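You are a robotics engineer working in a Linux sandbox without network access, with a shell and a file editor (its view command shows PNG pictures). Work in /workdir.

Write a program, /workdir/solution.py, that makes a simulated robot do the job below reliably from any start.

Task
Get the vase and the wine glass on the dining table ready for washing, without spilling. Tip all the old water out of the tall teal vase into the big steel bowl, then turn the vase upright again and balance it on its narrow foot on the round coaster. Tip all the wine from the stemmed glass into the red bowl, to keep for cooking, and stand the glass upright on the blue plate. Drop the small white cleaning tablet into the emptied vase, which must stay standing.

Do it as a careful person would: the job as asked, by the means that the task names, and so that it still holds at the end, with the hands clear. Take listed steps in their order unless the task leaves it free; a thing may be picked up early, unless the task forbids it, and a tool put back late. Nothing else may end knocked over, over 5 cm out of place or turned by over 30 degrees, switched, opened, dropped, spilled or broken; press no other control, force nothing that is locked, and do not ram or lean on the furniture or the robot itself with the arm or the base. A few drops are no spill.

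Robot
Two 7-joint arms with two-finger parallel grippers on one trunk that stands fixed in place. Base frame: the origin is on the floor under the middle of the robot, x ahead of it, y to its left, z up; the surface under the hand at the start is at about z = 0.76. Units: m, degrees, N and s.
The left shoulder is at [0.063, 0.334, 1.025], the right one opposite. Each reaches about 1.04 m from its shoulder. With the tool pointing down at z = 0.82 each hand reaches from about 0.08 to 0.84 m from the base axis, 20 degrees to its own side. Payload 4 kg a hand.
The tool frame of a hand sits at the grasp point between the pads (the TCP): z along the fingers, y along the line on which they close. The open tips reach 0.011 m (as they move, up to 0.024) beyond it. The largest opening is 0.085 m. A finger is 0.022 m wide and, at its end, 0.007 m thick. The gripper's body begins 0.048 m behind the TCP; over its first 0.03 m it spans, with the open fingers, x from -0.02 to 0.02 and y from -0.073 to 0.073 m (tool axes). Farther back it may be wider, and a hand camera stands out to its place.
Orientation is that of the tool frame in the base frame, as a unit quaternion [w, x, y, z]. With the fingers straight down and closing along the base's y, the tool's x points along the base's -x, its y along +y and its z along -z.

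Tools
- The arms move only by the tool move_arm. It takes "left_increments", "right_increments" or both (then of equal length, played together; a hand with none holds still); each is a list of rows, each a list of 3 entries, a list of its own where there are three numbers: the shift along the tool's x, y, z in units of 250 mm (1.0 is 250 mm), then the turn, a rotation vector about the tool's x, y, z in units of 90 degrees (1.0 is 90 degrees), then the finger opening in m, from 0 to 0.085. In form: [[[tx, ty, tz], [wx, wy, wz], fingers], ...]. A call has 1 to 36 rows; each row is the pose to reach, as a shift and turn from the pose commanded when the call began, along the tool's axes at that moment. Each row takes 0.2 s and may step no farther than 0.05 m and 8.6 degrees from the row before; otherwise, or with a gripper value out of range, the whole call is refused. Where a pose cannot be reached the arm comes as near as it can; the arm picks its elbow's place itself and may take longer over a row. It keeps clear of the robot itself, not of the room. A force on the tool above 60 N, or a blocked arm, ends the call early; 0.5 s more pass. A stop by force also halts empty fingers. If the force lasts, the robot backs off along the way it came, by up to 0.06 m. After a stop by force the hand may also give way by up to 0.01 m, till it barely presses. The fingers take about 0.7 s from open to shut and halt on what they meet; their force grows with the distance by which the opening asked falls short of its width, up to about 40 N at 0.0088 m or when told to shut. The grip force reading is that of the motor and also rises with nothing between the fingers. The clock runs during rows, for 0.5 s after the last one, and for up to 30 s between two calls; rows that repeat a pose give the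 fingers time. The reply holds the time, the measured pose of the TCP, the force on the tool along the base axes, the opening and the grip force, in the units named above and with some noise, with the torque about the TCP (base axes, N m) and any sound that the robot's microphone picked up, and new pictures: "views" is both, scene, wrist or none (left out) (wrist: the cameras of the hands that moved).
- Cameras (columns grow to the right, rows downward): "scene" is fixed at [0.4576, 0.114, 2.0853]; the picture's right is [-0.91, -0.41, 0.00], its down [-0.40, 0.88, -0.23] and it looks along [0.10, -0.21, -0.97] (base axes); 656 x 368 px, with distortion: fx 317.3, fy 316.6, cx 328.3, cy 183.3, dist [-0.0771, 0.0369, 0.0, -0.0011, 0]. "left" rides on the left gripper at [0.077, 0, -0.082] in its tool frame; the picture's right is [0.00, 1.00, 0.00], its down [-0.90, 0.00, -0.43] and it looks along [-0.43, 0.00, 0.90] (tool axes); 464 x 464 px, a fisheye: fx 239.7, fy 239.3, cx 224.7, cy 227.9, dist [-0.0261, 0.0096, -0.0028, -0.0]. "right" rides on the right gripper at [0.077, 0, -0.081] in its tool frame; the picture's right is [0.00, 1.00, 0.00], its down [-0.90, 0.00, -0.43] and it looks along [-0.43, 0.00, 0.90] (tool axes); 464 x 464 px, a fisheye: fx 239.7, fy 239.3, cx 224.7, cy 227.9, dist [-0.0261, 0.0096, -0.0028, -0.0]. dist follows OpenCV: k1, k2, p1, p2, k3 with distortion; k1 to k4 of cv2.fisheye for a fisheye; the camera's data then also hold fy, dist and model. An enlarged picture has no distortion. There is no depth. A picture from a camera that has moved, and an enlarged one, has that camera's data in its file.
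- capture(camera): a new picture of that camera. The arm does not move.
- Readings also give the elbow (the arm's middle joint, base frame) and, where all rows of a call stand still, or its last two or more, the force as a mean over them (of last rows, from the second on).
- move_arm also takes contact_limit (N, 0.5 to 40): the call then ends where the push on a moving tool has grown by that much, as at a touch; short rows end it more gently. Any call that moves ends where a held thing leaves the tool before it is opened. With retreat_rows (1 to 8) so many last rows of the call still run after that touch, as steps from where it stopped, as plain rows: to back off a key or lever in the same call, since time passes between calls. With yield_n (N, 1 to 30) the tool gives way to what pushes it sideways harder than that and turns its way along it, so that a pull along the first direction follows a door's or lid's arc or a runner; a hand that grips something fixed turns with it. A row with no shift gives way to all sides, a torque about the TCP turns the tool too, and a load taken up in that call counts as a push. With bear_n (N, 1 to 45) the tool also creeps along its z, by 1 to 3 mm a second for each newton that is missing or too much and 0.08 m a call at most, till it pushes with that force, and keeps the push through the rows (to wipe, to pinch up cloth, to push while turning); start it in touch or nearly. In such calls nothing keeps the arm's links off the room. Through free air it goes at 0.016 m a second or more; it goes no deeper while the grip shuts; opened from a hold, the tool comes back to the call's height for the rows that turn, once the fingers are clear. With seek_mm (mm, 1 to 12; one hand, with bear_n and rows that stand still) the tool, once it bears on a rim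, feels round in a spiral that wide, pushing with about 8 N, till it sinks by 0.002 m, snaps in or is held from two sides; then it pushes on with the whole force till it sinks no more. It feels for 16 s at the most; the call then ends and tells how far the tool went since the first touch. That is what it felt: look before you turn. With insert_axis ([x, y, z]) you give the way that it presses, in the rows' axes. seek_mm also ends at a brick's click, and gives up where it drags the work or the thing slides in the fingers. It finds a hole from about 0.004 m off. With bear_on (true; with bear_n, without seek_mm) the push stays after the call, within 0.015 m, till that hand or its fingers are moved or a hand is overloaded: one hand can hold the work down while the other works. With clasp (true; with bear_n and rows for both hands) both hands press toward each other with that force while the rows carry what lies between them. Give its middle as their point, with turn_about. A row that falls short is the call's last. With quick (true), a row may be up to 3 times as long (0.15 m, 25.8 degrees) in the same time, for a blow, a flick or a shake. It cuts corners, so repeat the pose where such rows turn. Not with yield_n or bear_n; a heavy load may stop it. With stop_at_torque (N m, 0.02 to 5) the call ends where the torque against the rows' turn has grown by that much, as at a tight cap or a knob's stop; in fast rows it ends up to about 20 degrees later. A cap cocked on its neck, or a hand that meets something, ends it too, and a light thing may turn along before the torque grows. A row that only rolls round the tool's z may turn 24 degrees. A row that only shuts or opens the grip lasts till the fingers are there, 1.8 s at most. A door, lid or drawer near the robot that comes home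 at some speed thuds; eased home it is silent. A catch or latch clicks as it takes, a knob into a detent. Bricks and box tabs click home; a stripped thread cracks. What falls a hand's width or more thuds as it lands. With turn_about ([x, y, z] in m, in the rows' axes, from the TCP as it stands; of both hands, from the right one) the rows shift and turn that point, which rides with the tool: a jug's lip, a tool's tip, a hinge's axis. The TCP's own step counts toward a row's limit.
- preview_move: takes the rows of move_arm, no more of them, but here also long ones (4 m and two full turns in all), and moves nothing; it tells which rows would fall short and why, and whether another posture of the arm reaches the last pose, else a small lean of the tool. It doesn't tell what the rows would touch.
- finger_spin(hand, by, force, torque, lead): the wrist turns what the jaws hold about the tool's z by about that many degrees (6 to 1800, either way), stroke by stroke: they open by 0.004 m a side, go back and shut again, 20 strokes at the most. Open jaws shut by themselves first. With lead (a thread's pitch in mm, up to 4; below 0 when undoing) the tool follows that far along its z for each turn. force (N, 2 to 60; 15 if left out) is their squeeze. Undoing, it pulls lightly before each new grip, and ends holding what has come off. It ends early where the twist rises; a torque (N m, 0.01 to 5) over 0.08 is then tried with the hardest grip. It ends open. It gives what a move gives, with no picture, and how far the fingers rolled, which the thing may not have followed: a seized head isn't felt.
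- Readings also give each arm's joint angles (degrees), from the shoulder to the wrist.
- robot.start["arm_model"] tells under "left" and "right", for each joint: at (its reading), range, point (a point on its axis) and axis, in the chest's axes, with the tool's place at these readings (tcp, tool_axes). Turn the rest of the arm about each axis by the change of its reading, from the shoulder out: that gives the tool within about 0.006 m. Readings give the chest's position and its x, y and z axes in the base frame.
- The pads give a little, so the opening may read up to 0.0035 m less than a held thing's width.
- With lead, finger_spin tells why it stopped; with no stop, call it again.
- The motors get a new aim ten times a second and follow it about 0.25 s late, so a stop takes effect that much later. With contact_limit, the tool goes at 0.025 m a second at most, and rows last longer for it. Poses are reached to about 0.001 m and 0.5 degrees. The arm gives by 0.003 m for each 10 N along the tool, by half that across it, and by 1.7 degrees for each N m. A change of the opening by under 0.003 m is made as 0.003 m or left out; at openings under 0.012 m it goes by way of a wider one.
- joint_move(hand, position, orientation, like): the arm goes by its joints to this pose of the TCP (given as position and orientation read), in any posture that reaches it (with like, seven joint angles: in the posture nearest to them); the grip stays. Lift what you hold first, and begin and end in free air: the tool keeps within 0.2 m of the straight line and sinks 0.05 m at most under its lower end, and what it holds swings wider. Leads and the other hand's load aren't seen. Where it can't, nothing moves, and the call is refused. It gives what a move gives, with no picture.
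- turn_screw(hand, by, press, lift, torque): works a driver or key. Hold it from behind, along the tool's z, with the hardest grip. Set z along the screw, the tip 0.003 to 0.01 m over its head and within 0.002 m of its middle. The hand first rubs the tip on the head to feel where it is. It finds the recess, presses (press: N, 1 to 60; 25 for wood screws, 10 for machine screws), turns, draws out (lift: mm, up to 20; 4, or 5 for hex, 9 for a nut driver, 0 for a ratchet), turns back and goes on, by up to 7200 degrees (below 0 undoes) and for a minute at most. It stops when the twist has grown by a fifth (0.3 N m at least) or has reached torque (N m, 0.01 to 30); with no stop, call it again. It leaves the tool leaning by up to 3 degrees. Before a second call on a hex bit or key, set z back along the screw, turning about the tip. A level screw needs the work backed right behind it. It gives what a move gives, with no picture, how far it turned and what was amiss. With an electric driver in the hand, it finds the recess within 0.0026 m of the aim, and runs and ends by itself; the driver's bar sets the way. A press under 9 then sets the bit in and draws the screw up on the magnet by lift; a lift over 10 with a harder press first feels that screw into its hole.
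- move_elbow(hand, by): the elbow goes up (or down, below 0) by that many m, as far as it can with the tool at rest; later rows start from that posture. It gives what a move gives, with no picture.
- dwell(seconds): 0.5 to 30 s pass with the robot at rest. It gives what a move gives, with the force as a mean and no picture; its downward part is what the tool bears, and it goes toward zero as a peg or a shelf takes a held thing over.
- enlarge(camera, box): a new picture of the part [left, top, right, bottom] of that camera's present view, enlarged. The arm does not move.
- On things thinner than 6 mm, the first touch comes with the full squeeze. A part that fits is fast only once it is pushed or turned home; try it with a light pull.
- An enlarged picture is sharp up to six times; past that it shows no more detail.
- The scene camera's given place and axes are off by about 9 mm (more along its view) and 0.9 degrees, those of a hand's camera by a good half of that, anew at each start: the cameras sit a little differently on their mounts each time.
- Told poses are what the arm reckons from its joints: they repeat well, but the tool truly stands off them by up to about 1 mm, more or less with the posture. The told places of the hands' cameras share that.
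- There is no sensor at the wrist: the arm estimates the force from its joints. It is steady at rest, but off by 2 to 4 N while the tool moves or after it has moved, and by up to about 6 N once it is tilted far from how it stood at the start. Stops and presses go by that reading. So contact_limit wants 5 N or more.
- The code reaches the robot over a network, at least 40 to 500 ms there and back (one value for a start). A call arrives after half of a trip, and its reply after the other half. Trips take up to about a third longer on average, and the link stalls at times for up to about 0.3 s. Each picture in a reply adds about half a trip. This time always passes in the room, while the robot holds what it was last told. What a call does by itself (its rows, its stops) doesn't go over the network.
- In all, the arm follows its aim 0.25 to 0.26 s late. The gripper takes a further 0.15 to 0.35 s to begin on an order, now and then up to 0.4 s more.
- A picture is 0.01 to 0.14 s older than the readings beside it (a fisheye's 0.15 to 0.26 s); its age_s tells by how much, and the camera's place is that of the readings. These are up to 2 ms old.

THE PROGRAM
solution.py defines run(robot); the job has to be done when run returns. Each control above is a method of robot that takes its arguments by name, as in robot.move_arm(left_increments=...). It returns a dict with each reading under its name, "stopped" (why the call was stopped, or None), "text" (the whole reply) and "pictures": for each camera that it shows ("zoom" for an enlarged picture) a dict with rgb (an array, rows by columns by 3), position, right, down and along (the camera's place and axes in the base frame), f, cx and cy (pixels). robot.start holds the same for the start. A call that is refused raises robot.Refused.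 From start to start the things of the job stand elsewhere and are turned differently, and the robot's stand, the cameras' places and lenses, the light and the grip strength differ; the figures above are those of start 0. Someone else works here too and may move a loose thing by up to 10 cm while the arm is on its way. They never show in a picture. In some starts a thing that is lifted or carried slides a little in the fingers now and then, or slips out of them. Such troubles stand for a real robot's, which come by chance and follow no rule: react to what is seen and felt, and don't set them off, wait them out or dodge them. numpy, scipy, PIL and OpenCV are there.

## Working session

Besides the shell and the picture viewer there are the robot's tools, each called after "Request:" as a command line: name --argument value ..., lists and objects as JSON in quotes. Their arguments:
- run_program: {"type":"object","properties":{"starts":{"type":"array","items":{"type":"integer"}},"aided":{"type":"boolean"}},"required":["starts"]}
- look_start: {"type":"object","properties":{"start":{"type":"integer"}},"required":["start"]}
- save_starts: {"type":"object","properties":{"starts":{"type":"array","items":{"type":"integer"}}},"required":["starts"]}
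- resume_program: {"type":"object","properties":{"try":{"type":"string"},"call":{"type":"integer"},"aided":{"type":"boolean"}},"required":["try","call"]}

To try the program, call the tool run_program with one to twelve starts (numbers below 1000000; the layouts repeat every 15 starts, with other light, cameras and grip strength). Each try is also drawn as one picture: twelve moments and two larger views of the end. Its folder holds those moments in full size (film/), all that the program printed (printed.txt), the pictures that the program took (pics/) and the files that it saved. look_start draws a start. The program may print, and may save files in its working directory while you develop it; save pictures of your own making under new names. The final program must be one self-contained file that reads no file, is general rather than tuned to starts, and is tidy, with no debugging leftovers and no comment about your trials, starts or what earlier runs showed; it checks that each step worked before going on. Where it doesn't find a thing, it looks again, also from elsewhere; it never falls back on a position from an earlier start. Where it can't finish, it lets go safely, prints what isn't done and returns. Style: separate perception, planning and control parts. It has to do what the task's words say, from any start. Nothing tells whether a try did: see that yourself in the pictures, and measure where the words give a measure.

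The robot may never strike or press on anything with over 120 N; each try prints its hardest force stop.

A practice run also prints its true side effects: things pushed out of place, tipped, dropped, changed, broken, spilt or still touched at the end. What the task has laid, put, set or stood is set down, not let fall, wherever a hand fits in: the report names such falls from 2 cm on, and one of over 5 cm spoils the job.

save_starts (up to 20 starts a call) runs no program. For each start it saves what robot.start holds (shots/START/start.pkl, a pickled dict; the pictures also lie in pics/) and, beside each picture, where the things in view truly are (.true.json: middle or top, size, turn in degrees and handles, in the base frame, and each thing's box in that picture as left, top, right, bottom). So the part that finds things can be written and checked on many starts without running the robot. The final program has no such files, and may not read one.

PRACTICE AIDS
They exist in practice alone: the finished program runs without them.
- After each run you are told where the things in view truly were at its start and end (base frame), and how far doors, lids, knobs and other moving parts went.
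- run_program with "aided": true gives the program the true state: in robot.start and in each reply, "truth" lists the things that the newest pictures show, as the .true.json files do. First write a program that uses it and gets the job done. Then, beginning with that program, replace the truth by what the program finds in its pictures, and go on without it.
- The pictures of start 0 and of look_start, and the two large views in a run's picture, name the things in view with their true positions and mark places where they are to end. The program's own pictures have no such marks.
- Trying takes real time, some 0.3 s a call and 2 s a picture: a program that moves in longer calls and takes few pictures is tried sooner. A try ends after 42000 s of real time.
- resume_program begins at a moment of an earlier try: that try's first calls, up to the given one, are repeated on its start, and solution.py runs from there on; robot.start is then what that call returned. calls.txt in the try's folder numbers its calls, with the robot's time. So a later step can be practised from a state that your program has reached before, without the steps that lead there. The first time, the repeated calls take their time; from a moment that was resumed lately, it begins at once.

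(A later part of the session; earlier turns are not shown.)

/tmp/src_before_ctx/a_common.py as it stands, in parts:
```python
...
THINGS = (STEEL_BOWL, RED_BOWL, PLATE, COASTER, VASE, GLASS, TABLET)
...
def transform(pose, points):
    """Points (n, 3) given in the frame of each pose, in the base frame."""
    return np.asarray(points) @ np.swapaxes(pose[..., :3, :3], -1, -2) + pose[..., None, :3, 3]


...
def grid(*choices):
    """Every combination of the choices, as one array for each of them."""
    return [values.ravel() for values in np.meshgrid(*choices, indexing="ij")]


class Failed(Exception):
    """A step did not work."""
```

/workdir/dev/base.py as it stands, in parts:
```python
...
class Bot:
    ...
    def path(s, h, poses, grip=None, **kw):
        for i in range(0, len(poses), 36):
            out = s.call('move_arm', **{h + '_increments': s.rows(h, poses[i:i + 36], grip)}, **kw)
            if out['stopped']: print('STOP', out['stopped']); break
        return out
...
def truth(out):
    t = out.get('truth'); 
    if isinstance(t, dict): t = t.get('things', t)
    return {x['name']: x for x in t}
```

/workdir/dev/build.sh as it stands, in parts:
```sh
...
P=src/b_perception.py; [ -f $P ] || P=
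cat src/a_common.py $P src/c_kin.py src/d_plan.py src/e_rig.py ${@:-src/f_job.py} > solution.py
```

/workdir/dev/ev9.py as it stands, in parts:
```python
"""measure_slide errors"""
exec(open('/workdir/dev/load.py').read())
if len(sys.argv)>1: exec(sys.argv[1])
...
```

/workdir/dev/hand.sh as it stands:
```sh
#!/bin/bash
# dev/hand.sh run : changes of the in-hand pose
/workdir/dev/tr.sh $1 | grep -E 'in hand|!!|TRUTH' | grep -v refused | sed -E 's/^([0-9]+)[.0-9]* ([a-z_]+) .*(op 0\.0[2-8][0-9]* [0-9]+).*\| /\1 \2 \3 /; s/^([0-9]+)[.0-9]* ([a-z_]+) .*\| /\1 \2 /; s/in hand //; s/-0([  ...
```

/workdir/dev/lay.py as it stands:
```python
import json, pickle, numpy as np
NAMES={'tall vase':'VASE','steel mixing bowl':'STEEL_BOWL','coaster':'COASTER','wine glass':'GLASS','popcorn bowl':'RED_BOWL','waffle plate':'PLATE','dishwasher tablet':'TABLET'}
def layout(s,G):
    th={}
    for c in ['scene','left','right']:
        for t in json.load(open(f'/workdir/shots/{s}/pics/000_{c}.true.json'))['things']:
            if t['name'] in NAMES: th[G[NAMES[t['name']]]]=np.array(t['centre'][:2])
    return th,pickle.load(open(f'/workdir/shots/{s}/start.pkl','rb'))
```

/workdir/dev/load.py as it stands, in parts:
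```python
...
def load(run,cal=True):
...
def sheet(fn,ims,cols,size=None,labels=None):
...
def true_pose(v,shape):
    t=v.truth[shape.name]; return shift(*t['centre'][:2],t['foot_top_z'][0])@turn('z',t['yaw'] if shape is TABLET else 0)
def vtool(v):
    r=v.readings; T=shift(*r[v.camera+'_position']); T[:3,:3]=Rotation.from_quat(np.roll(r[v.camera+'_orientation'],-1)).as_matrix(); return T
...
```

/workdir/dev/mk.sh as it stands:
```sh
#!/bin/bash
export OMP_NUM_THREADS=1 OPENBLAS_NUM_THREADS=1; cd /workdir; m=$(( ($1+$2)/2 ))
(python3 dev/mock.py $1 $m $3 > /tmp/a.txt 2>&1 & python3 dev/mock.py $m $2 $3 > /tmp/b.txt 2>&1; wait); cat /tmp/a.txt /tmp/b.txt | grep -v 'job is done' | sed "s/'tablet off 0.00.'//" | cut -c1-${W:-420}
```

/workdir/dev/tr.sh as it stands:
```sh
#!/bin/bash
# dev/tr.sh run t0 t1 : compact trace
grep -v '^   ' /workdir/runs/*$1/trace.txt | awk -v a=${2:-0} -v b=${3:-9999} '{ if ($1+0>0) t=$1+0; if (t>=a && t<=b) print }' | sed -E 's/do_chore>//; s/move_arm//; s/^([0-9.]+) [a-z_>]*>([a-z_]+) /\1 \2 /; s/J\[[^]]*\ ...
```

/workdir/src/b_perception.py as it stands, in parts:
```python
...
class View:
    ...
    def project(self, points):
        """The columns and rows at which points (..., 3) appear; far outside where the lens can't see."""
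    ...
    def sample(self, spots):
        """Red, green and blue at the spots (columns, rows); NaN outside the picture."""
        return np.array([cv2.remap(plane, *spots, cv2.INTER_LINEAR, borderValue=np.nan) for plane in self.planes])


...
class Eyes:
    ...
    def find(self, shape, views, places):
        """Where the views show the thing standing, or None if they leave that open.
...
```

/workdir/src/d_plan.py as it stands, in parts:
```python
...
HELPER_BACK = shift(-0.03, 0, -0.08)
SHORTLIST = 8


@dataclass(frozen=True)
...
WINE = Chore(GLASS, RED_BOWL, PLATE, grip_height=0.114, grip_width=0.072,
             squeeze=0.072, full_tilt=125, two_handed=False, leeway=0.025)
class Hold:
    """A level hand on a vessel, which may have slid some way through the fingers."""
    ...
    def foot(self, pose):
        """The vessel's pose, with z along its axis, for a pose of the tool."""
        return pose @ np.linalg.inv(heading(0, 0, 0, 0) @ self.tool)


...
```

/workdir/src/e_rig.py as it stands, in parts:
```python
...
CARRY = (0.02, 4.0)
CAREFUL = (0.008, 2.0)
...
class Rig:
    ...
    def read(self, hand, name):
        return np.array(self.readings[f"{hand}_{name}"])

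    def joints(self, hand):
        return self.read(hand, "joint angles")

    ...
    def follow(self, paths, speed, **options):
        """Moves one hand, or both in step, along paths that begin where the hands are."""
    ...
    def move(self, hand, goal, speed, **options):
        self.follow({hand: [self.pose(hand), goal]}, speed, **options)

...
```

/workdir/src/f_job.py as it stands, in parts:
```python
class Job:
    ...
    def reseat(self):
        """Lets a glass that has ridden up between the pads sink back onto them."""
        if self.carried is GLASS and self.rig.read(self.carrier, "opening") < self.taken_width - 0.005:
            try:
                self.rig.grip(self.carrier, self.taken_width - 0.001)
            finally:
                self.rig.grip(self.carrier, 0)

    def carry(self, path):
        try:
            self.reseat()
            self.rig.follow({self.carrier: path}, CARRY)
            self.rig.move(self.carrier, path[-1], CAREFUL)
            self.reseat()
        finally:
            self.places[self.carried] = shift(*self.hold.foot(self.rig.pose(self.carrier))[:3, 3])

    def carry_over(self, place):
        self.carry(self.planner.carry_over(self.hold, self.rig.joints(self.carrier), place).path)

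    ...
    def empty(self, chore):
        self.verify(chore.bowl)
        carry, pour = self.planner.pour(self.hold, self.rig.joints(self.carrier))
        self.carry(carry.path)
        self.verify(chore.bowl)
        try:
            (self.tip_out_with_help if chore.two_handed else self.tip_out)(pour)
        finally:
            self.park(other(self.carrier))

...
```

```bash
cd /workdir && python3 - <<'E'
p='src/f_job.py'; s=open(p).read()
s=s.replace('''    def carry(self, path):
        try:
            self.reseat()
            self.rig.follow({self.carrier: path}, CARRY)
            self.rig.move(self.carrier, path[-1], CAREFUL)
''','''    def carry(self, way):
        if way.merit < HOPELESS:
            raise Failed(f"the {self.carrier} arm cannot take the {self.carried.name} there")
        try:
            self.reseat()
            self.rig.follow({self.carrier: way.path}, CARRY)
            self.rig.move(self.carrier, way.path[-1], CAREFUL)
''')
s=s.replace("self.rig.joints(self.carrier), place).path)","self.rig.joints(self.carrier), place))")
s=s.replace("self.carry(carry.path)","self.carry(carry)")
open(p,'w').write(s)
p='src/d_plan.py'; s=open(p).read()
s=s.replace("SHORTLIST = 8\n","SHORTLIST = 8\nHOPELESS = -0.5\n")
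open(p,'w').write(s)
E
dev/build.sh src/f_job.py dev/log.py dev/notruth.py; cat dev/log.py dev/notruth.py; time dev/mk.sh 0 16 0
```

```text
# ---- development only: logging, and the truth in place of perception when USE_TRUTH ----
import pickle, traceback
NAMES={'tall vase':VASE,'steel mixing bowl':STEEL_BOWL,'coaster':COASTER,'wine glass':GLASS,'popcorn bowl':RED_BOWL,'waffle plate':PLATE,'dishwasher tablet':TABLET}
LOG={'views':[],'calls':[]}
def run(robot):
    np.set_printoptions(precision=3,suppress=True,linewidth=200)
    state={'truth':{},'job':None}; trace=open('trace.txt','w')
    def say(*a): print(*a,file=trace); trace.flush()
    def absorb(reply):
        for t in reply.get('truth') or []:
            if t['name'] in NAMES:
                sh=NAMES[t['name']]; old=state['truth'].get(sh.name); state['truth'][sh.name]=t; j=state['job']
                held=j and (j.carried is sh or (sh is TABLET and j.emptied=={VASE,GLASS}))
                if old and not held and np.linalg.norm(np.subtract(old['centre'],t['centre']))>.006:
                    m=f"TRUTH MOVED {sh.name} {old['centre']} -> {t['centre']} tilt {t['tilt']} at {j.rig.readings['time']}"; print(m); say(m)
    views_of=Eyes.views_of
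    def logged_views(self,reply):
        absorb(reply); vs=views_of(self,reply); j=state['job']; r=j.rig.readings if j else robot.start
        if not hasattr(self,'lenses'): return vs
        for v in vs:
            v.index=len(LOG['views']); LOG['views'].append(dict(camera=v.camera,picture=v.picture,truth=dict(state['truth']),readings={k:x for k,x in r.items() if k not in('pictures','text','truth')}))
        return vs
    Eyes.views_of=logged_views
    real={n:getattr(Eyes,n,None) for n in ('find','measure_slide','sees_tablet_in','calibrate')}
    def true_pose(shape):
        t=state['truth'].get(shape.name)
        return t and shift(*t['centre'][:2],t['foot_top_z'][0])@turn('z',t['yaw'] if shape is TABLET else 0)
    def find(self,shape,views,places,*a,**k):
        tp=true_pose(shape); before={s.name:p for s,p in places.items()}
        r=tp if USE_TRUTH else real['find'](self,shape,views,places,*a,**k)
        LOG['calls'].append(('find',shape.name,[v.index for v in views],before,r))
        say('   find',shape.name,[v.index for v in views],None if r is None else r[:3,3],'' if r is None or tp is None else f'err {((r-tp)[:3,3]*1000).round(1)}')
        return r
    def measure_slide(self,view,gripped):
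        r=real['measure_slide'](view,gripped); t=state['truth'].get('vase')
        LOG['calls'].append(('slide','vase',[view.index],gripped,r))
        say('   slide',view.index,round(r,3),'' if not t else f"true {.145-(np.linalg.inv(gripped)@[*t['centre'],1])[2]:.3f}")
        return r
    def sees_tablet_in(self,view,vase):
        r=real['sees_tablet_in'](self,view,vase); first=state.setdefault('first',view.index)
        if first!=view.index:
            LOG['calls'].append(('land','vase',[first,view.index],vase,r)); c=ndimage.median_filter(self.vase_bottoms[-1]-self.vase_bottoms[0],7); print('tablet seen to land',r,round(float(c.max()-np.median(c)),2))
        return r
    def calibrate(self,views):
        LOG['calls'].append(('calibrate',None,[v.index for v in views],None,None))
        if not USE_TRUTH: real['calibrate'](self,views); say('mounts',self.mounts)
    Eyes.find,Eyes.measure_slide,Eyes.sees_tablet_in,Eyes.calibrate=find,measure_slide,sees_tablet_in,calibrate
    call=Rig.call
    def logged_call(self,name,**k):
        try: call(self,name,**k)
        except Failed as e: say('  !!',name,e); raise
        finally:
            absorb(self.readings); j=state['job']
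            where='>'.join(f.name for f in traceback.extract_stack() if f.name in vars(Job) and f.name not in('run','attempt'))
            hs=[h for h in HANDS if k.get('hand')==h or h+'_increments' in k]
            m=f"{self.readings['time']:.1f} {where} {name} "+' '.join(f"{h} {self.pose(h)[:3,3]} J{self.joints(h).round().astype(int)} op {self.read(h,'opening')} {self.read(h,'grasp_force')} F{self.read(h,'force')}" for h in hs)
            if j.carried:
                T=self.pose(j.carrier); t=state['truth'].get(j.carried.name); m+=f' twist {self.twist(j.carrier):.2f}'
                if t: m+=f" | tilt {t['tilt']} in hand {np.round(T[:3,:3].T@(t['centre']-T[:3,3])*1000)}"
            say(m)
    Rig.call=logged_call
    try:
        state['job']=job=Job(robot); job.run()
    finally:
        LOG['start']={k:v for k,v in robot.start.items() if k!='pictures'}
        for v in LOG['views']:
            v['picture']=dict(v['picture']); v['picture']['rgb']=cv2.imencode('.png',np.asarray(v['picture']['rgb'],np.uint8))[1]
        pickle.dump(LOG,open('log.pkl','wb'))
USE_TRUTH=False
0 t 388 calls 101 pics 106 cpu 11 vase tilt 120 h 0.11/0.09/0.08 off 0.052 wine tilt 125 h 0.11/0.09/0.07 off 0.021 {} []
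1 t 356 calls 96 pics 106 cpu 11 vase tilt 120 h 0.10/0.09/0.08 off 0.052 wine tilt 125 h 0.11/0.09/0.07 off 0.021 {} []
2 t 382 calls 100 pics 106 cpu 10 vase tilt 120 h 0.10/0.09/0.08 off 0.053 wine tilt 125 h 0.11/0.09/0.07 off 0.021 {} []
3 t 358 calls 97 pics 106 cpu 10 vase tilt 120 h 0.10/0.09/0.08 off 0.052 wine tilt 125 h 0.11/0.09/0.07 off 0.021 {} []
4 t 385 calls 100 pics 106 cpu 10 vase tilt 120 h 0.10/0.09/0.08 off 0.052 wine tilt 125 h 0.11/0.09/0.07 off 0.021 {} []
5 t 376 calls 100 pics 106 cpu 11 vase tilt 120 h 0.10/0.09/0.08 off 0.073 wine tilt 125 h 0.11/0.09/0.07 off 0.021 {} []
6 t 418 calls 103 pics 106 cpu 11 vase tilt 120 h 0.10/0.09/0.08 off 0.073 wine tilt 125 h 0.11/0.09/0.07 off 0.021 {} []
7 t 375 calls 99 pics 106 cpu 11 vase tilt 120 h 0.10/0.09/0.08 off 0.073 wine tilt 125 h 0.11/0.09/0.07 off 0.021 {} []
8 t 373 calls 97 pics 106 cpu 10 vase tilt 120 h 0.10/0.09/0.08 off 0.052 wine tilt 125 h 0.11/0.09/0.07 off 0.021 {} []
9 t 365 calls 96 pics 100 cpu 10 vase tilt 120 h 0.10/0.09/0.08 off 0.052 wine tilt 125 h 0.11/0.09/0.07 off 0.021 {} []
10 t 370 calls 98 pics 106 cpu 10 vase tilt 120 h 0.12/0.12/0.11 off 0.071 wine tilt 125 h 0.11/0.09/0.07 off 0.021 {} []
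11 t 416 calls 104 pics 106 cpu 11 vase tilt 120 h 0.10/0.09/0.08 off 0.073 wine tilt 125 h 0.11/0.09/0.07 off 0.021 {} []
12 t 377 calls 99 pics 106 cpu 10 vase tilt 120 h 0.20/0.15/0.09 off 0.052 wine tilt 125 h 0.12/0.09/0.07 off 0.021 {} []
13 t 387 calls 101 pics 106 cpu 11 vase tilt 120 h 0.09/0.09/0.08 off 0.071 wine tilt 125 h 0.11/0.09/0.07 off 0.021 {} []
14 t 369 calls 98 pics 106 cpu 10 vase tilt 120 h 0.10/0.09/0.08 off 0.073 wine tilt 125 h 0.11/0.09/0.07 off 0.021 {} []
15 t 391 calls 101 pics 106 cpu 11 vase tilt 120 h 0.11/0.09/0.08 off 0.052 wine tilt 125 h 0.11/0.09/0.07 off 0.021 {} []
real	1m24.910s
user	2m37.407s
sys	0m9.788s
```

```bash
cd /workdir && cat dev/par.sh dev/ev2.py dev/ev2b.py; cat dev/load.py; ls runs
```

```text
#!/bin/bash
# dev/par.sh script : runs script on all logged runs, two at a time
export OMP_NUM_THREADS=1 OPENBLAS_NUM_THREADS=1; cd /workdir
ls runs/*/log.pkl | cut -d/ -f2 | awk -v a=${FROM:-014} '$1>a' | xargs -P2 -n1 python3 "$@" 2>&1 | tail -${N:-12}
"""replays the logged find calls in order"""
exec(open('/workdir/dev/overlay.py').read())
for run in sys.argv[1:]:
    vs,calls,eyes=load(run); out=[]; places={}; held=set(); t0=time.time()
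    for kind,name,idx,before,res in calls:
        if kind=='track': held.add(name)
        if kind!='find': continue
        for n in held: places[BYNAME[n]]=before[n]
        held.discard(name)
        sh=BYNAME[name]; V=[vs[i] for i in idx]; tp=true_pose(V[-1],sh); old=places.get(sh)
        r=eyes.find(sh,V,places)
        if r is not None: places[sh]=r
        elif old is not None and pose_gap(old,tp)[0]>.1: places[sh]=tp
        out.append((run,name,idx,tp,r,support(V,sh,tp[None],.002)[0],V[-1].truth[name]['tilt'],vtool(V[0]) if len(V)==1 else None,old))
    pickle.dump(out,open(f'/workdir/dev/cache/ev2_{run}.pkl','wb')); print(run,round(time.time()-t0),end='; ')
exec(open('/workdir/dev/overlay.py').read())
R=[r for f in sorted(glob.glob('/workdir/dev/cache/ev2_*.pkl')) for r in pickle.load(open(f,'rb'))]
rows={}
for run,name,idx,tp,r,s,tilt,T,old in R:
    if r is None: t=f'[{idx[0]}:{s:.2f}]'
    elif T is None: t=f'{np.linalg.norm((r-tp)[:2,3])*1000:.0f}'
    else: e=(r-tp)[:3,3]*1000; t=f'({e@T[:3,1]:.1f},{e@np.cross([0,0,1],T[:3,1]):.0f})'
    if r is not None and name=='tablet':
        a=(np.degrees(np.arctan2(r[1,0],r[0,0])-np.arctan2(tp[1,0],tp[0,0]))+90)%180-90
        if abs(a)>4: t+=f'/{a:.0f}'
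    rows.setdefault((name,run),[]).append(t+('T' if tilt>1 else ''))
for k in sorted(rows):
    if not sys.argv[1:] or k[0][:4] in sys.argv[1:]: print(k[0][:4],k[1][9:].ljust(3),*rows[k])
import sys, os, glob, json, pickle, time
sys.path.insert(0,'/workdir/dev')
for f in ('a_common','b_perception','c_kin','d_plan','e_rig'): exec(compile(open(f'/workdir/src/{f}.py').read(),f'/workdir/src/{f}.py','exec'))
from lay import layout
np.set_printoptions(precision=3,suppress=True,linewidth=200)
NAMES={'tall vase':VASE,'steel mixing bowl':STEEL_BOWL,'coaster':COASTER,'wine glass':GLASS,'popcorn bowl':RED_BOWL,'waffle plate':PLATE,'dishwasher tablet':TABLET}
def save(fn,im): cv2.imwrite(fn,np.nan_to_num(im).clip(0,255).astype(np.uint8)[...,::-1] if im.ndim==3 else np.nan_to_num(im).clip(0,255).astype(np.uint8))
BYNAME={s.name:s for s in THINGS}
def load(run,cal=True):
    L=pickle.load(open(glob.glob(f'/workdir/runs/*{run}/log.pkl')[-1],'rb')); vs=[]
    for v in L['views']: v['picture']['rgb']=cv2.imdecode(v['picture']['rgb'],1)
    class R: start=dict(L['start'],pictures={v['camera']:v['picture'] for v in L['views'][:3]})
    eyes=Eyes(R); mounts=eyes.mounts
    for i,v in enumerate(L['views']):
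        w=View(v['camera'],v['picture'],mounts); w.truth=v['truth']; w.readings=v['readings']; w.index=i; vs.append(w)
    fn=f'/workdir/dev/cache/{run}.pkl'
    if cal and os.path.exists(fn): mounts.update(pickle.load(open(fn,'rb')))
    elif cal:
        eyes.calibrate([vs[i] for i in [c for c in L['calls'] if c[0]=='calibrate'][0][2]]); pickle.dump(mounts,open(fn,'wb'))
    return vs,L['calls'],eyes
def sheet(fn,ims,cols,size=None,labels=None):
    out=[]
    for i,im in enumerate(ims):
        im=np.nan_to_num(im).clip(0,255).astype(np.uint8)
        if im.ndim==2: im=np.dstack([im]*3)
        if size:
            s=size/max(im.shape[:2]); im=cv2.resize(im,None,fx=s,fy=s,interpolation=cv2.INTER_AREA if s<1 else cv2.INTER_CUBIC)[:size,:size]; im=np.pad(im,((0,size-im.shape[0]),(0,size-im.shape[1]),(0,0)))
        im=np.ascontiguousarray(im)
        if labels is not None:
            cv2.putText(im,str(labels[i]),(2,12),0,.42,(0,0,0),3); cv2.putText(im,str(labels[i]),(2,12),0,.42,(255,255,0),1)
        out.append(im)
    out+=[out[0]*0]*(-len(out)%cols); save(fn,np.vstack([np.hstack(out[i:i+cols]) for i in range(0,len(out),cols)]))
RUNS=[d.split('/')[-2] for d in sorted(glob.glob('/workdir/runs/*/log.pkl')) if d.split('/')[-2]>'014']
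def true_pose(v,shape):
    t=v.truth[shape.name]; return shift(*t['centre'][:2],t['foot_top_z'][0])@turn('z',t['yaw'] if shape is TABLET else 0)
def vtool(v):
    r=v.readings; T=shift(*r[v.camera+'_position']); T[:3,:3]=Rotation.from_quat(np.roll(r[v.camera+'_orientation'],-1)).as_matrix(); return T
View.rgb=property(lambda s:np.dstack(s.planes))
View.colours=lambda s,p:np.moveaxis(s.sample(s.project(p)),0,-1)
002_start10
003_start10
004_start10
004_start25
004_start40
004_start55
005_start25
005_start40
005_start55
006_start1
006_start2
006_start3
007_start25
009_start25
010_start25
011_start25
012_start25
013_start25
014_start12
014_start40
015_start0
015_start1
015_start13
015_start2
015_start3
015_start4
015_start5
015_start6
016_start5
017_start5
018_start5
019_start5
020_start7
021_start5
021_start8
022_start5
023_start5
024_start5
025_start11
025_start20
025_start9
026_start20
027_start20
```

```bash
cd /workdir && cat > dev/ev10.py <<'E'
"""survey replay: does the first look find everything?"""
exec(open('/workdir/dev/load.py').read())
for run in sys.argv[1:]:
    vs,calls,eyes=load(run); idx=[c for c in calls if c[0]=='calibrate'][0][2]; V=[vs[i] for i in idx]; places={}; o=[]
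    for sh in THINGS:
        r=eyes.find(sh,V,places)
        if r is not None: places[sh]=r
        o.append(sh.name[:4]+':'+('MISS' if r is None else f'{np.linalg.norm((r-true_pose(V[-1],sh))[:2,3])*1000:.1f}'))
    print(run,*o)
E
export OMP_NUM_THREADS=1 OPENBLAS_NUM_THREADS=1; time (echo 014_start12 014_start40 015_start{0,1,13,2,3,4,5,6} 020_start7 021_start5 021_start8 025_start{11,20,9} | xargs -P2 -n1 python3 dev/ev10.py)
```

```text
014_start12 stee:1.7 red :3.3 blue:3.1 coas:1.7 vase:1.1 wine:0.4 tabl:3.4
014_start40 stee:3.9 red :2.1 blue:2.2 coas:0.9 vase:0.2 wine:1.1 tabl:1.0
015_start0 stee:1.3 red :0.4 blue:3.9 coas:2.1 vase:1.5 wine:1.2 tabl:2.3
015_start1 stee:3.8 red :1.6 blue:2.3 coas:0.1 vase:1.6 wine:1.0 tabl:2.3
015_start13 stee:3.1 red :1.3 blue:1.7 coas:1.6 vase:0.7 wine:0.2 tabl:0.7
015_start2 stee:3.3 red :2.0 blue:3.0 coas:1.4 vase:1.2 wine:0.6 tabl:0.9
015_start3 stee:3.2 red :1.7 blue:2.8 coas:0.6 vase:0.6 wine:0.2 tabl:1.5
015_start4 stee:2.5 red :1.8 blue:3.8 coas:1.4 vase:1.2 wine:0.9 tabl:1.4
015_start5 stee:2.1 red :0.8 blue:5.2 coas:0.3 vase:1.8 wine:0.7 tabl:1.4
015_start6 stee:2.9 red :2.0 blue:3.7 coas:1.7 vase:1.7 wine:0.6 tabl:1.8
020_start7 stee:1.6 red :2.0 blue:1.0 coas:1.6 vase:1.4 wine:0.6 tabl:1.7
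021_start5 stee:2.3 red :0.8 blue:5.4 coas:0.3 vase:0.6 wine:0.8 tabl:1.3
021_start8 stee:2.7 red :2.3 blue:5.0 coas:1.8 vase:1.2 wine:0.8 tabl:1.5
025_start11 stee:2.6 red :1.1 blue:2.8 coas:1.3 vase:1.4 wine:0.2 tabl:2.6
025_start20 stee:5.2 red :0.7 blue:1.3 coas:0.6 vase:2.0 wine:0.8 tabl:1.3
025_start9 stee:2.2 red :1.3 blue:3.4 coas:1.2 vase:1.4 wine:1.0 tabl:1.2
real	0m56.537s
user	1m47.219s
sys	0m3.117s
```

Request:
run_program --starts '[14,15,16]' --aided true

```text
start 14: the program ran to its end; ended at 393 s after 207 calls; force stops 0; side effects: none; picture: runs/028_start14/film.png
truly, at the start (base frame, m): tall vase middle [0.635, 0.2, 0.905], turned -34.0 degrees; steel mixing bowl middle [0.747, -0.106, 0.822], turned 91.0 degrees; coaster middle [0.487, -0.113, 0.763], turned 58.0 degrees; wine glass middle [0.494, -0.243, 0.855], turned -105.0 degrees; popcorn bowl middle [0.707, -0.515, 0.806], turned 89.0 degrees; waffle plate middle [0.432, -0.446, 0.773], turned 32.0 degrees; dishwasher tablet middle [0.416, 0.122, 0.768], turned 124.0 degrees
truly, at the end (base frame, m): tall vase middle [0.491, -0.114, 0.912], turned -160.0 degrees; steel mixing bowl middle [0.747, -0.106, 0.822], turned 91.0 degrees; coaster middle [0.487, -0.113, 0.763], turned 58.0 degrees; wine glass middle [0.431, -0.438, 0.86], turned -134.0 degrees; popcorn bowl middle [0.707, -0.515, 0.806], turned 89.0 degrees; waffle plate middle [0.432, -0.446, 0.773], turned 32.0 degrees
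tablet seen to land True 0.83
The job is done.

start 15: the program ran to its end; ended at 371 s after 197 calls; force stops 0; side effects: none; picture: runs/028_start15/film.png
truly, at the start (base frame, m): tall vase middle [0.386, 0.092, 0.905], turned 103.0 degrees; steel mixing bowl middle [0.734, -0.052, 0.822], turned -88.0 degrees; coaster middle [0.423, -0.097, 0.763], turned -13.0 degrees; wine glass middle [0.548, -0.253, 0.855], turned 44.0 degrees; popcorn bowl middle [0.779, -0.435, 0.806], turned 179.0 degrees; waffle plate middle [0.525, -0.475, 0.773], turned -161.0 degrees; dishwasher tablet middle [0.443, 0.321, 0.768], turned -73.0 degrees
truly, at the end (base frame, m): tall vase middle [0.422, -0.099, 0.912], turned 88.0 degrees; steel mixing bowl middle [0.734, -0.052, 0.822], turned -88.0 degrees; coaster middle [0.423, -0.097, 0.763], turned -13.0 degrees; wine glass middle [0.523, -0.474, 0.86], turned 34.0 degrees; popcorn bowl middle [0.779, -0.435, 0.806], turned 179.0 degrees; waffle plate middle [0.525, -0.475, 0.773], turned -161.0 degrees
tablet seen to land True 0.56
The job is done.

start 16: the program ran to its end; ended at 381 s after 195 calls; force stops 0; side effects: none; picture: runs/028_start16/film.png
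truly, at the start (base frame, m): tall vase middle [0.671, 0.239, 0.905], turned 179.0 degrees; steel mixing bowl middle [0.638, -0.078, 0.822], turned 0.0 degrees; coaster middle [0.412, 0.03, 0.763], turned 124.0 degrees; wine glass middle [0.577, -0.305, 0.855], turned -52.0 degrees; popcorn bowl middle [0.81, -0.378, 0.806], turned -99.0 degrees; waffle plate middle [0.558, -0.485, 0.773], turned 179.0 degrees; dishwasher tablet middle [0.431, 0.183, 0.768], turned 25.0 degrees
truly, at the end (base frame, m): tall vase middle [0.411, 0.036, 0.912], turned 127.0 degrees; steel mixing bowl middle [0.638, -0.078, 0.822], turned 0.0 degrees; coaster middle [0.411, 0.03, 0.763], turned 124.0 degrees; wine glass middle [0.557, -0.483, 0.86], turned -56.0 degrees; popcorn bowl middle [0.81, -0.378, 0.806], turned -99.0 degrees; waffle plate middle [0.558, -0.485, 0.773], turned 179.0 degrees
tablet seen to land True 0.6
The job is done.
```

```bash
cd /workdir; for r in 14 15 16; do echo == $r; dev/hand.sh 028_start$r | cut -c1-200 | head -60; done
```

```text
== 14
62 take op 0.0789 43 tilt 0 [-129 0 -4.]
65 take op 0.0789 43 tilt 0 [-129 0 -3.]
73 carry op 0.0789 43 tilt 0 [-128 1 -3.]
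75 carry op 0.0789 43 tilt 0 [-128 0 -3.]
94 travel tilt 0 [-128 0 -2.]
99 reach tilt 0 [-128 0 -3.]
107 lay_fingers_on tilt 1 [-128 1 -3.]
113 tip_out op 0.0779 44 tilt 50 [-129 1 -2.]
119 tip_out op 0.0768 43 tilt 85 [-129 1 -1.]
124 tip_out op 0.0768 44 tilt 120 [-129 1 0.]
136 tip_out op 0.0768 43 tilt 1 [-129 -1 -2.]
139 tip_out_with_help tilt 1 [-130 0 -2.]
147 travel tilt 1 [-130 1 -3.]
161 carry op 0.0768 43 tilt 2 [-133 1 -1.]
166 carry op 0.0768 44 tilt 2 [-132 0 -1.]
167 carry op 0.0768 43 tilt 2 [-132 1 -1.]
172 lower op 0.0768 43 tilt 2 [-132 1 -1.]
 !! stopped in row 17 (right hand): the force on the tool changed by as much as was asked
178 set_down op 0.0768 43 tilt 2 [-132 1 -1.]
233 take op 0.0721 43 tilt 0 [-19 0 -3.]
235 take op 0.0717 43 tilt 0 [-19 0 -4.]
242 carry op 0.0717 43 tilt 0 [-19 1 -4.]
245 carry op 0.0717 43 tilt 0 [-19 0 -3.]
250 tip_out op 0.068 43 tilt 50 [-15 1 -2.]
256 tip_out op 0.0643 42 tilt 88 [-10 1 -1.]
262 tip_out op 0.0643 42 tilt 125 [-10 0 -1.]
274 tip_out op 0.0598 41 tilt 2 [-4 1 -1.]
277 reseat op 0.0721 2 tilt 2 [-22 0 -4.]
283 carry op 0.0721 40 tilt 2 [-22 0 -3.]
290 lower op 0.0721 40 tilt 2 [-21 -1 -3.]
 !! stopped in row 16 (right hand): the force on the tool changed by as much as was asked
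295 set_down op 0.0721 40 tilt 2 [-21 -1 -4.]
351 take op 0.0248 23 tilt 0 [3 0 18.]
358 reach op 0.0248 23 tilt 8 [2 0 18.]
368 close_in op 0.0248 23 tilt 15 [2 1 18.]
372 close_in op 0.0248 23 tilt 14 [1 2 18.]
== 15
60 take op 0.0788 30 tilt 0 [-129 0 -1.]
62 take op 0.0788 30 tilt 0 [-129 -1 -1.]
67 carry op 0.0788 31 tilt 1 [-130 0 -1.]
68 carry op 0.0788 30 tilt 0 [-129 -1 -1.]
72 tip_out_with_help tilt 0 [-129 0 -1.]
87 reach tilt 0 [-129 0 0.]
89 tip_out_with_help tilt 0 [-129 0 -1.]
94 lay_fingers_on tilt 0 [-129 -1 -1.]
99 tip_out op 0.0788 31 tilt 49 [-130 0 -1.]
106 tip_out op 0.0788 30 tilt 85 [-129 0 -2.]
110 tip_out op 0.0788 31 tilt 120 [-128 0 -1.]
123 tip_out op 0.0788 30 tilt 0 [-130 -2 -2.]
125 tip_out_with_help tilt 0 [-129 -1 -2.]
144 carry op 0.0788 30 tilt 1 [-130 -2 -2.]
145 carry op 0.0788 31 tilt 1 [-129 -2 -1.]
150 lower op 0.0788 30 tilt 0 [-130 0 -2.]
 !! stopped in row 16 (right hand): the force on the tool changed by as much as was asked
155 set_down op 0.0788 30 tilt 0 [-129 -1 -2.]
198 take op 0.0725 30 tilt 0 [-19 0 -2.]
200 take op 0.0725 29 tilt 1 [-19 -1 -1.]
208 carry op 0.0722 30 tilt 0 [-19 -1 -2.]
213 tip_out op 0.0722 29 tilt 50 [-19 -1 -1.]
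219 tip_out op 0.0692 30 tilt 87 [-17 0 -2.]
224 tip_out op 0.0692 30 tilt 125 [-16 0 -2.]
237 tip_out op 0.0692 29 tilt 2 [-17 0 -2.]
242 carry op 0.0692 29 tilt 1 [-17 0 -1.]
248 lower op 0.0692 29 tilt 1 [-16 0 -2.]
 !! stopped in row 18 (right hand): the force on the tool changed by as much as was asked
253 set_down op 0.0692 29 tilt 1 [-16 -1 -2.]
318 take op 0.0248 28 tilt 0 [0 -1 19.]
320 take op 0.0248 28 tilt 0 [1 0 18.]
322 pick_tablet op 0.0248 28 tilt 0 [0 0 18.]
326 reach op 0.0248 28 tilt 0 [1 0 18.]
332 reach op 0.0248 28 tilt 15 [1 0 19.]
339 close_in op 0.0248 28 tilt 15 [1 -1 18.]
== 16
60 take op 0.0776 40 tilt 0 [-129 0 -2.]
62 take op 0.0776 40 tilt 0 [-130 0 -2.]
69 carry op 0.0776 40 tilt 0 [-129 0 -3.]
74 carry op 0.0776 40 tilt 0 [-129 0 -2.]
89 travel tilt 0 [-130 0 -2.]
102 lay_fingers_on tilt 1 [-130 -1 -2.]
104 lay_fingers_on tilt 1 [-130 0 -2.]
107 tip_out op 0.0776 41 tilt 50 [-129 0 -5.]
114 tip_out op 0.0772 41 tilt 85 [-129 0 -4.]
119 tip_out op 0.0772 41 tilt 120 [-129 0 -3.]
131 tip_out op 0.0772 41 tilt 1 [-129 0 -5.]
134 tip_out_with_help tilt 1 [-129 -1 -5.]
152 carry op 0.0772 40 tilt 1 [-130 0 -5.]
154 carry op 0.0772 40 tilt 1 [-129 0 -5.]
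158 lower op 0.0772 40 tilt 1 [-129 0 -5.]
 !! stopped in row 16 (left hand): the force on the tool changed by as much as was asked
164 set_down op 0.0772 41 tilt 1 [-129 0 -5.]
210 take op 0.074 40 tilt 0 [-19 0 -1.]
212 take op 0.074 39 tilt 0 [-19 0 0.]
221 carry op 0.074 39 tilt 0 [-19 0 -1.]
228 tip_out op 0.074 40 tilt 49 [-18 0 -1.]
234 tip_out op 0.074 40 tilt 87 [-19 0 -2.]
239 tip_out op 0.074 39 tilt 125 [-20 0 -1.]
252 tip_out op 0.074 40 tilt 0 [-19 0 0.]
260 carry op 0.074 39 tilt 0 [-19 0 -1.]
266 lower op 0.074 39 tilt 0 [-19 0 -1.]
 !! stopped in row 18 (right hand): the force on the tool changed by as much as was asked
272 set_down op 0.0736 39 tilt 0 [-19 0 -1.]
331 take op 0.0248 27 tilt 0 [2 0 23.]
333 take op 0.0248 26 tilt 0 [2 0 22.]
335 pick_tablet op 0.0248 26 tilt 0 [2 0 23.]
340 reach op 0.0248 27 tilt 7 [2 0 22.]
359 close_in op 0.0248 26 tilt 5 [3 0 23.]
```

View /workdir/runs/028_start14/film.png

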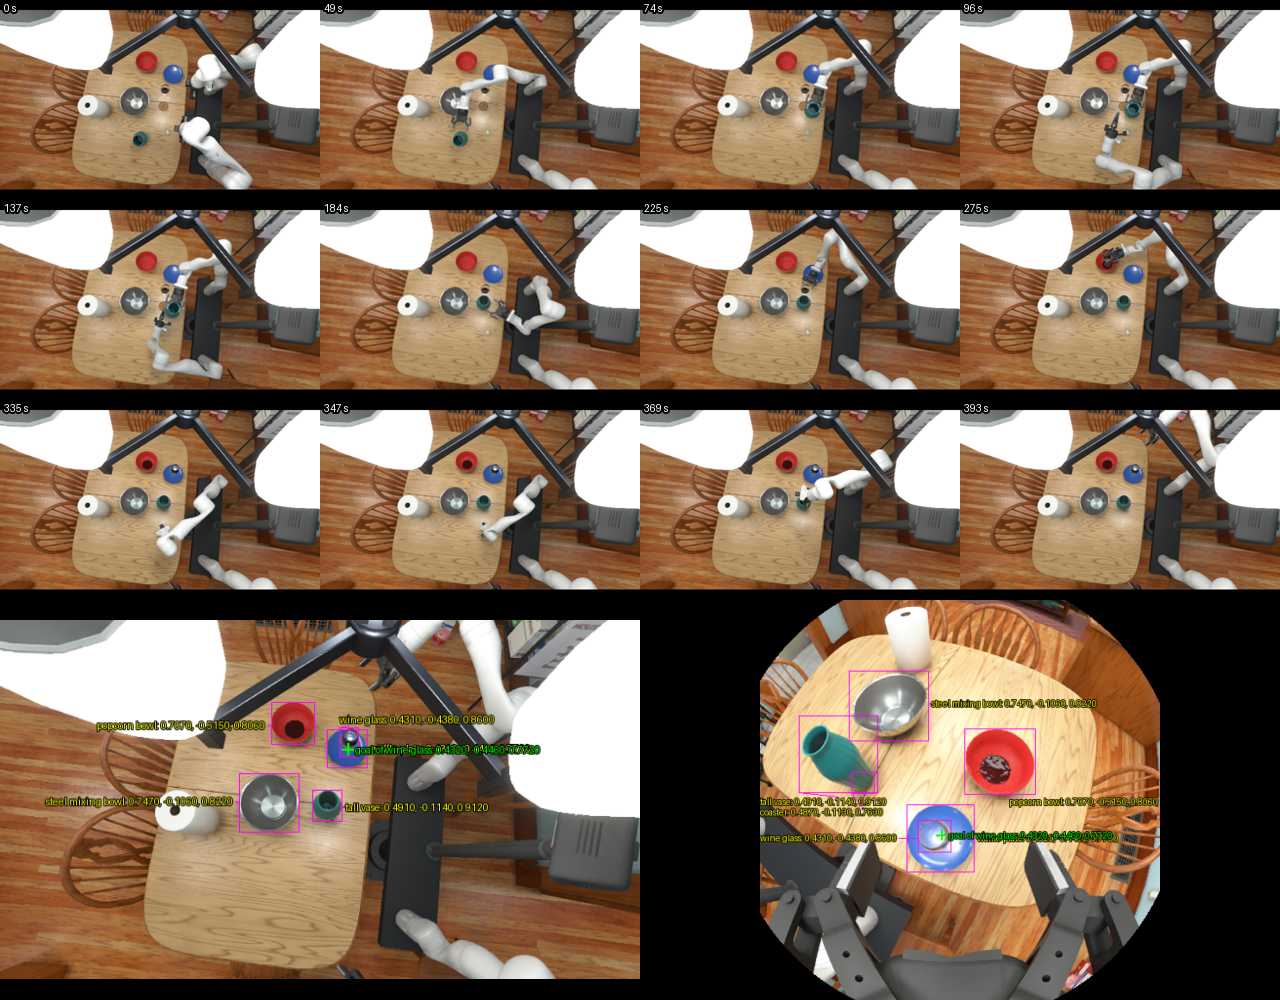

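```bash
cd /workdir && cat > dev/wine.py <<'E'
exec(open('/workdir/dev/load.py').read())
ims=[];lab=[]
for run in sys.argv[1:]:
    vs,calls,eyes=load(run); sel=[]
    for v in vs:
        if v.camera=='scene' or 'wine glass' not in v.truth: continue
        T=vtool(v)
        if np.linalg.norm(T[:3,3]-v.truth['wine glass']['centre'])<.03 and v.readings[v.camera+'_opening']<.08: sel.append(v)
    for v in sel[:6]+[sel[-1]]*(6-len(sel)): ims.append(v.rgb); lab.append(f"{run[4:]} {v.readings['time']:.0f} t{v.truth['wine glass']['tilt']}")
sheet('/tmp/o.png',ims,6,260,lab)
E
python3 dev/wine.py 028_start14 028_start15 028_start16; grep dwell runs/028_start1?/trace.txt | cut -c1-150 | head -30
```

```text
runs/028_start14/trace.txt:106.4 do_chore>empty>tip_out_with_help>lay_fingers_on dwell  twist 0.10 | tilt 0 in hand [-128.    0.   -3.]
runs/028_start14/trace.txt:109.1 do_chore>empty>tip_out_with_help>lay_fingers_on dwell  twist 0.50 | tilt 1 in hand [-128.    1.   -3.]
runs/028_start14/trace.txt:129.1 do_chore>empty>tip_out_with_help>tip_out dwell  twist 0.70 | tilt 120 in hand [-129.    1.   -0.]
runs/028_start14/trace.txt:266.8 do_chore>empty>tip_out dwell  twist -0.12 | tilt 125 in hand [-10.  -0.  -1.]
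runs/028_start15/trace.txt:93.5 do_chore>empty>tip_out_with_help>lay_fingers_on dwell  twist -0.12 | tilt 0 in hand [-129.   -0.   -1.]
runs/028_start15/trace.txt:96.1 do_chore>empty>tip_out_with_help>lay_fingers_on dwell  twist 0.14 | tilt 0 in hand [-129.   -1.   -1.]
runs/028_start15/trace.txt:115.6 do_chore>empty>tip_out_with_help>tip_out dwell  twist 0.37 | tilt 120 in hand [-128.    0.   -1.]
runs/028_start15/trace.txt:229.5 do_chore>empty>tip_out dwell  twist -0.17 | tilt 125 in hand [-16.   0.  -2.]
runs/028_start16/trace.txt:101.2 do_chore>empty>tip_out_with_help>lay_fingers_on dwell  twist -0.02 | tilt 0 in hand [-130.    0.   -2.]
runs/028_start16/trace.txt:104.0 do_chore>empty>tip_out_with_help>lay_fingers_on dwell  twist -0.35 | tilt 1 in hand [-130.   -0.   -2.]
runs/028_start16/trace.txt:124.0 do_chore>empty>tip_out_with_help>tip_out dwell  twist -0.47 | tilt 120 in hand [-129.   -0.   -3.]
runs/028_start16/trace.txt:244.5 do_chore>empty>tip_out dwell  twist 0.10 | tilt 125 in hand [-20.  -0.  -1.]
```

View /tmp/o.png

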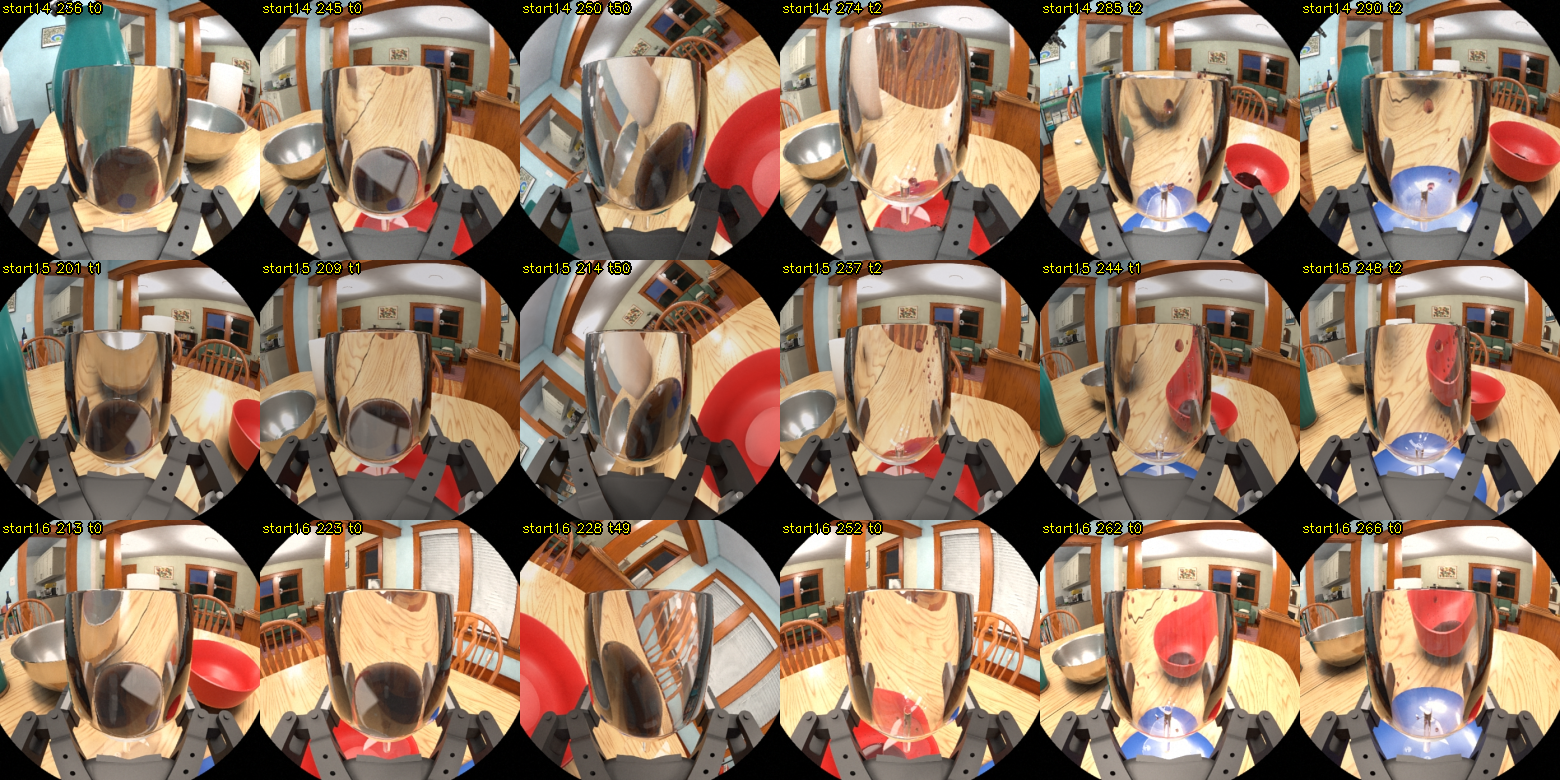

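```bash
cd /workdir && cat > dev/wine2.py <<'E'
exec(open('/workdir/dev/load.py').read())
for run in sys.argv[1:]:
    vs,calls,eyes=load(run); o=[]
    for v in vs:
        if v.camera=='scene' or 'wine glass' not in v.truth: continue
        T=vtool(v)
        if np.linalg.norm(T[:3,3]-v.truth['wine glass']['centre'])<.03 and v.readings[v.camera+'_opening']<.08 and v.truth['wine glass']['tilt']<20:
            g=Hold(v.camera,WINE).foot(T); span=np.linspace(-.012,.012,13)
            pts=transform(g,np.transpose(grid(span,span,.107)))[None]
            red=v.sample(v.project(pts))[0]
            o.append(f"{v.readings['time']:.0f}:{np.median(red)/np.percentile(v.planes[0],90):.2f}")
    print(run,*o)
E
python3 dev/wine2.py 028_start14 028_start15 028_start16 025_start9 025_start11 025_start20 021_start8 021_start5 020_start7
```

```text
028_start14 236:0.33 245:0.54 274:1.00 285:0.99 290:0.79
028_start15 201:0.25 209:0.58 237:1.02 244:1.00 248:0.70
028_start16 213:0.28 223:0.22 252:0.95 262:0.97 266:0.72
025_start9 193:0.30 201:0.28 230:0.85 239:0.99 244:0.55
025_start11 229:0.20 241:0.24 269:1.00 277:1.01 282:0.99
025_start20 184:0.31 192:0.55 219:0.95 226:1.00 229:0.69
021_start8 274:0.39 282:0.21 314:0.64 322:0.74 326:0.66
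021_start5 198:0.33 208:0.28 240:0.82 247:0.53 251:0.91
020_start7 193:0.52 202:0.34 230:0.57 238:0.71 242:0.64
```

```bash
cd /workdir && sed -i 's/np.median(red)/np.percentile(red,20)/; s/np.linspace(-.012,.012,13)/np.linspace(-.016,.016,17)/; s/,.107)/,.114)/' dev/wine2.py && python3 dev/wine2.py 028_start14 028_start15 028_start16 025_start9 025_start11 025_start20 021_start8 021_start5 020_start7; sed -i 's/np.percentile(red,20)/np.mean(red)/' dev/wine2.py && python3 dev/wine2.py 028_start14 028_start15 028_start16 025_start9 025_start11 025_start20 021_start8 021_start5 020_start7
```

```text
028_start14 236:0.28 245:0.31 274:0.93 285:0.93 290:0.44
028_start15 201:0.19 209:0.46 237:0.99 244:0.77 248:0.50
028_start16 213:0.21 223:0.18 252:0.93 262:0.64 266:0.45
025_start9 193:0.26 201:0.24 230:0.65 239:0.96 244:0.47
025_start11 229:0.19 241:0.19 269:0.99 277:1.00 282:0.95
025_start20 184:0.26 192:0.29 219:0.81 226:0.98 229:0.43
021_start8 274:0.25 282:0.18 314:0.53 322:0.52 326:0.49
021_start5 198:0.26 208:0.22 240:0.78 247:0.43 251:0.51
020_start7 193:0.28 202:0.19 230:0.23 238:0.24 242:0.22
028_start14 236:0.32 245:0.49 274:0.95 285:0.93 290:0.69
028_start15 201:0.30 209:0.51 237:1.00 244:0.91 248:0.80
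028_start16 213:0.34 223:0.30 252:0.96 262:0.87 266:0.69
025_start9 193:0.30 201:0.35 230:0.78 239:0.98 244:0.74
025_start11 229:0.24 241:0.26 269:0.99 277:1.00 282:0.96
025_start20 184:0.30 192:0.47 219:0.94 226:0.99 229:0.68
021_start8 274:0.37 282:0.28 314:0.68 322:0.66 326:0.60
021_start5 198:0.38 208:0.26 240:0.84 247:0.74 251:0.74
020_start7 193:0.48 202:0.30 230:0.53 238:0.59 242:0.60
```

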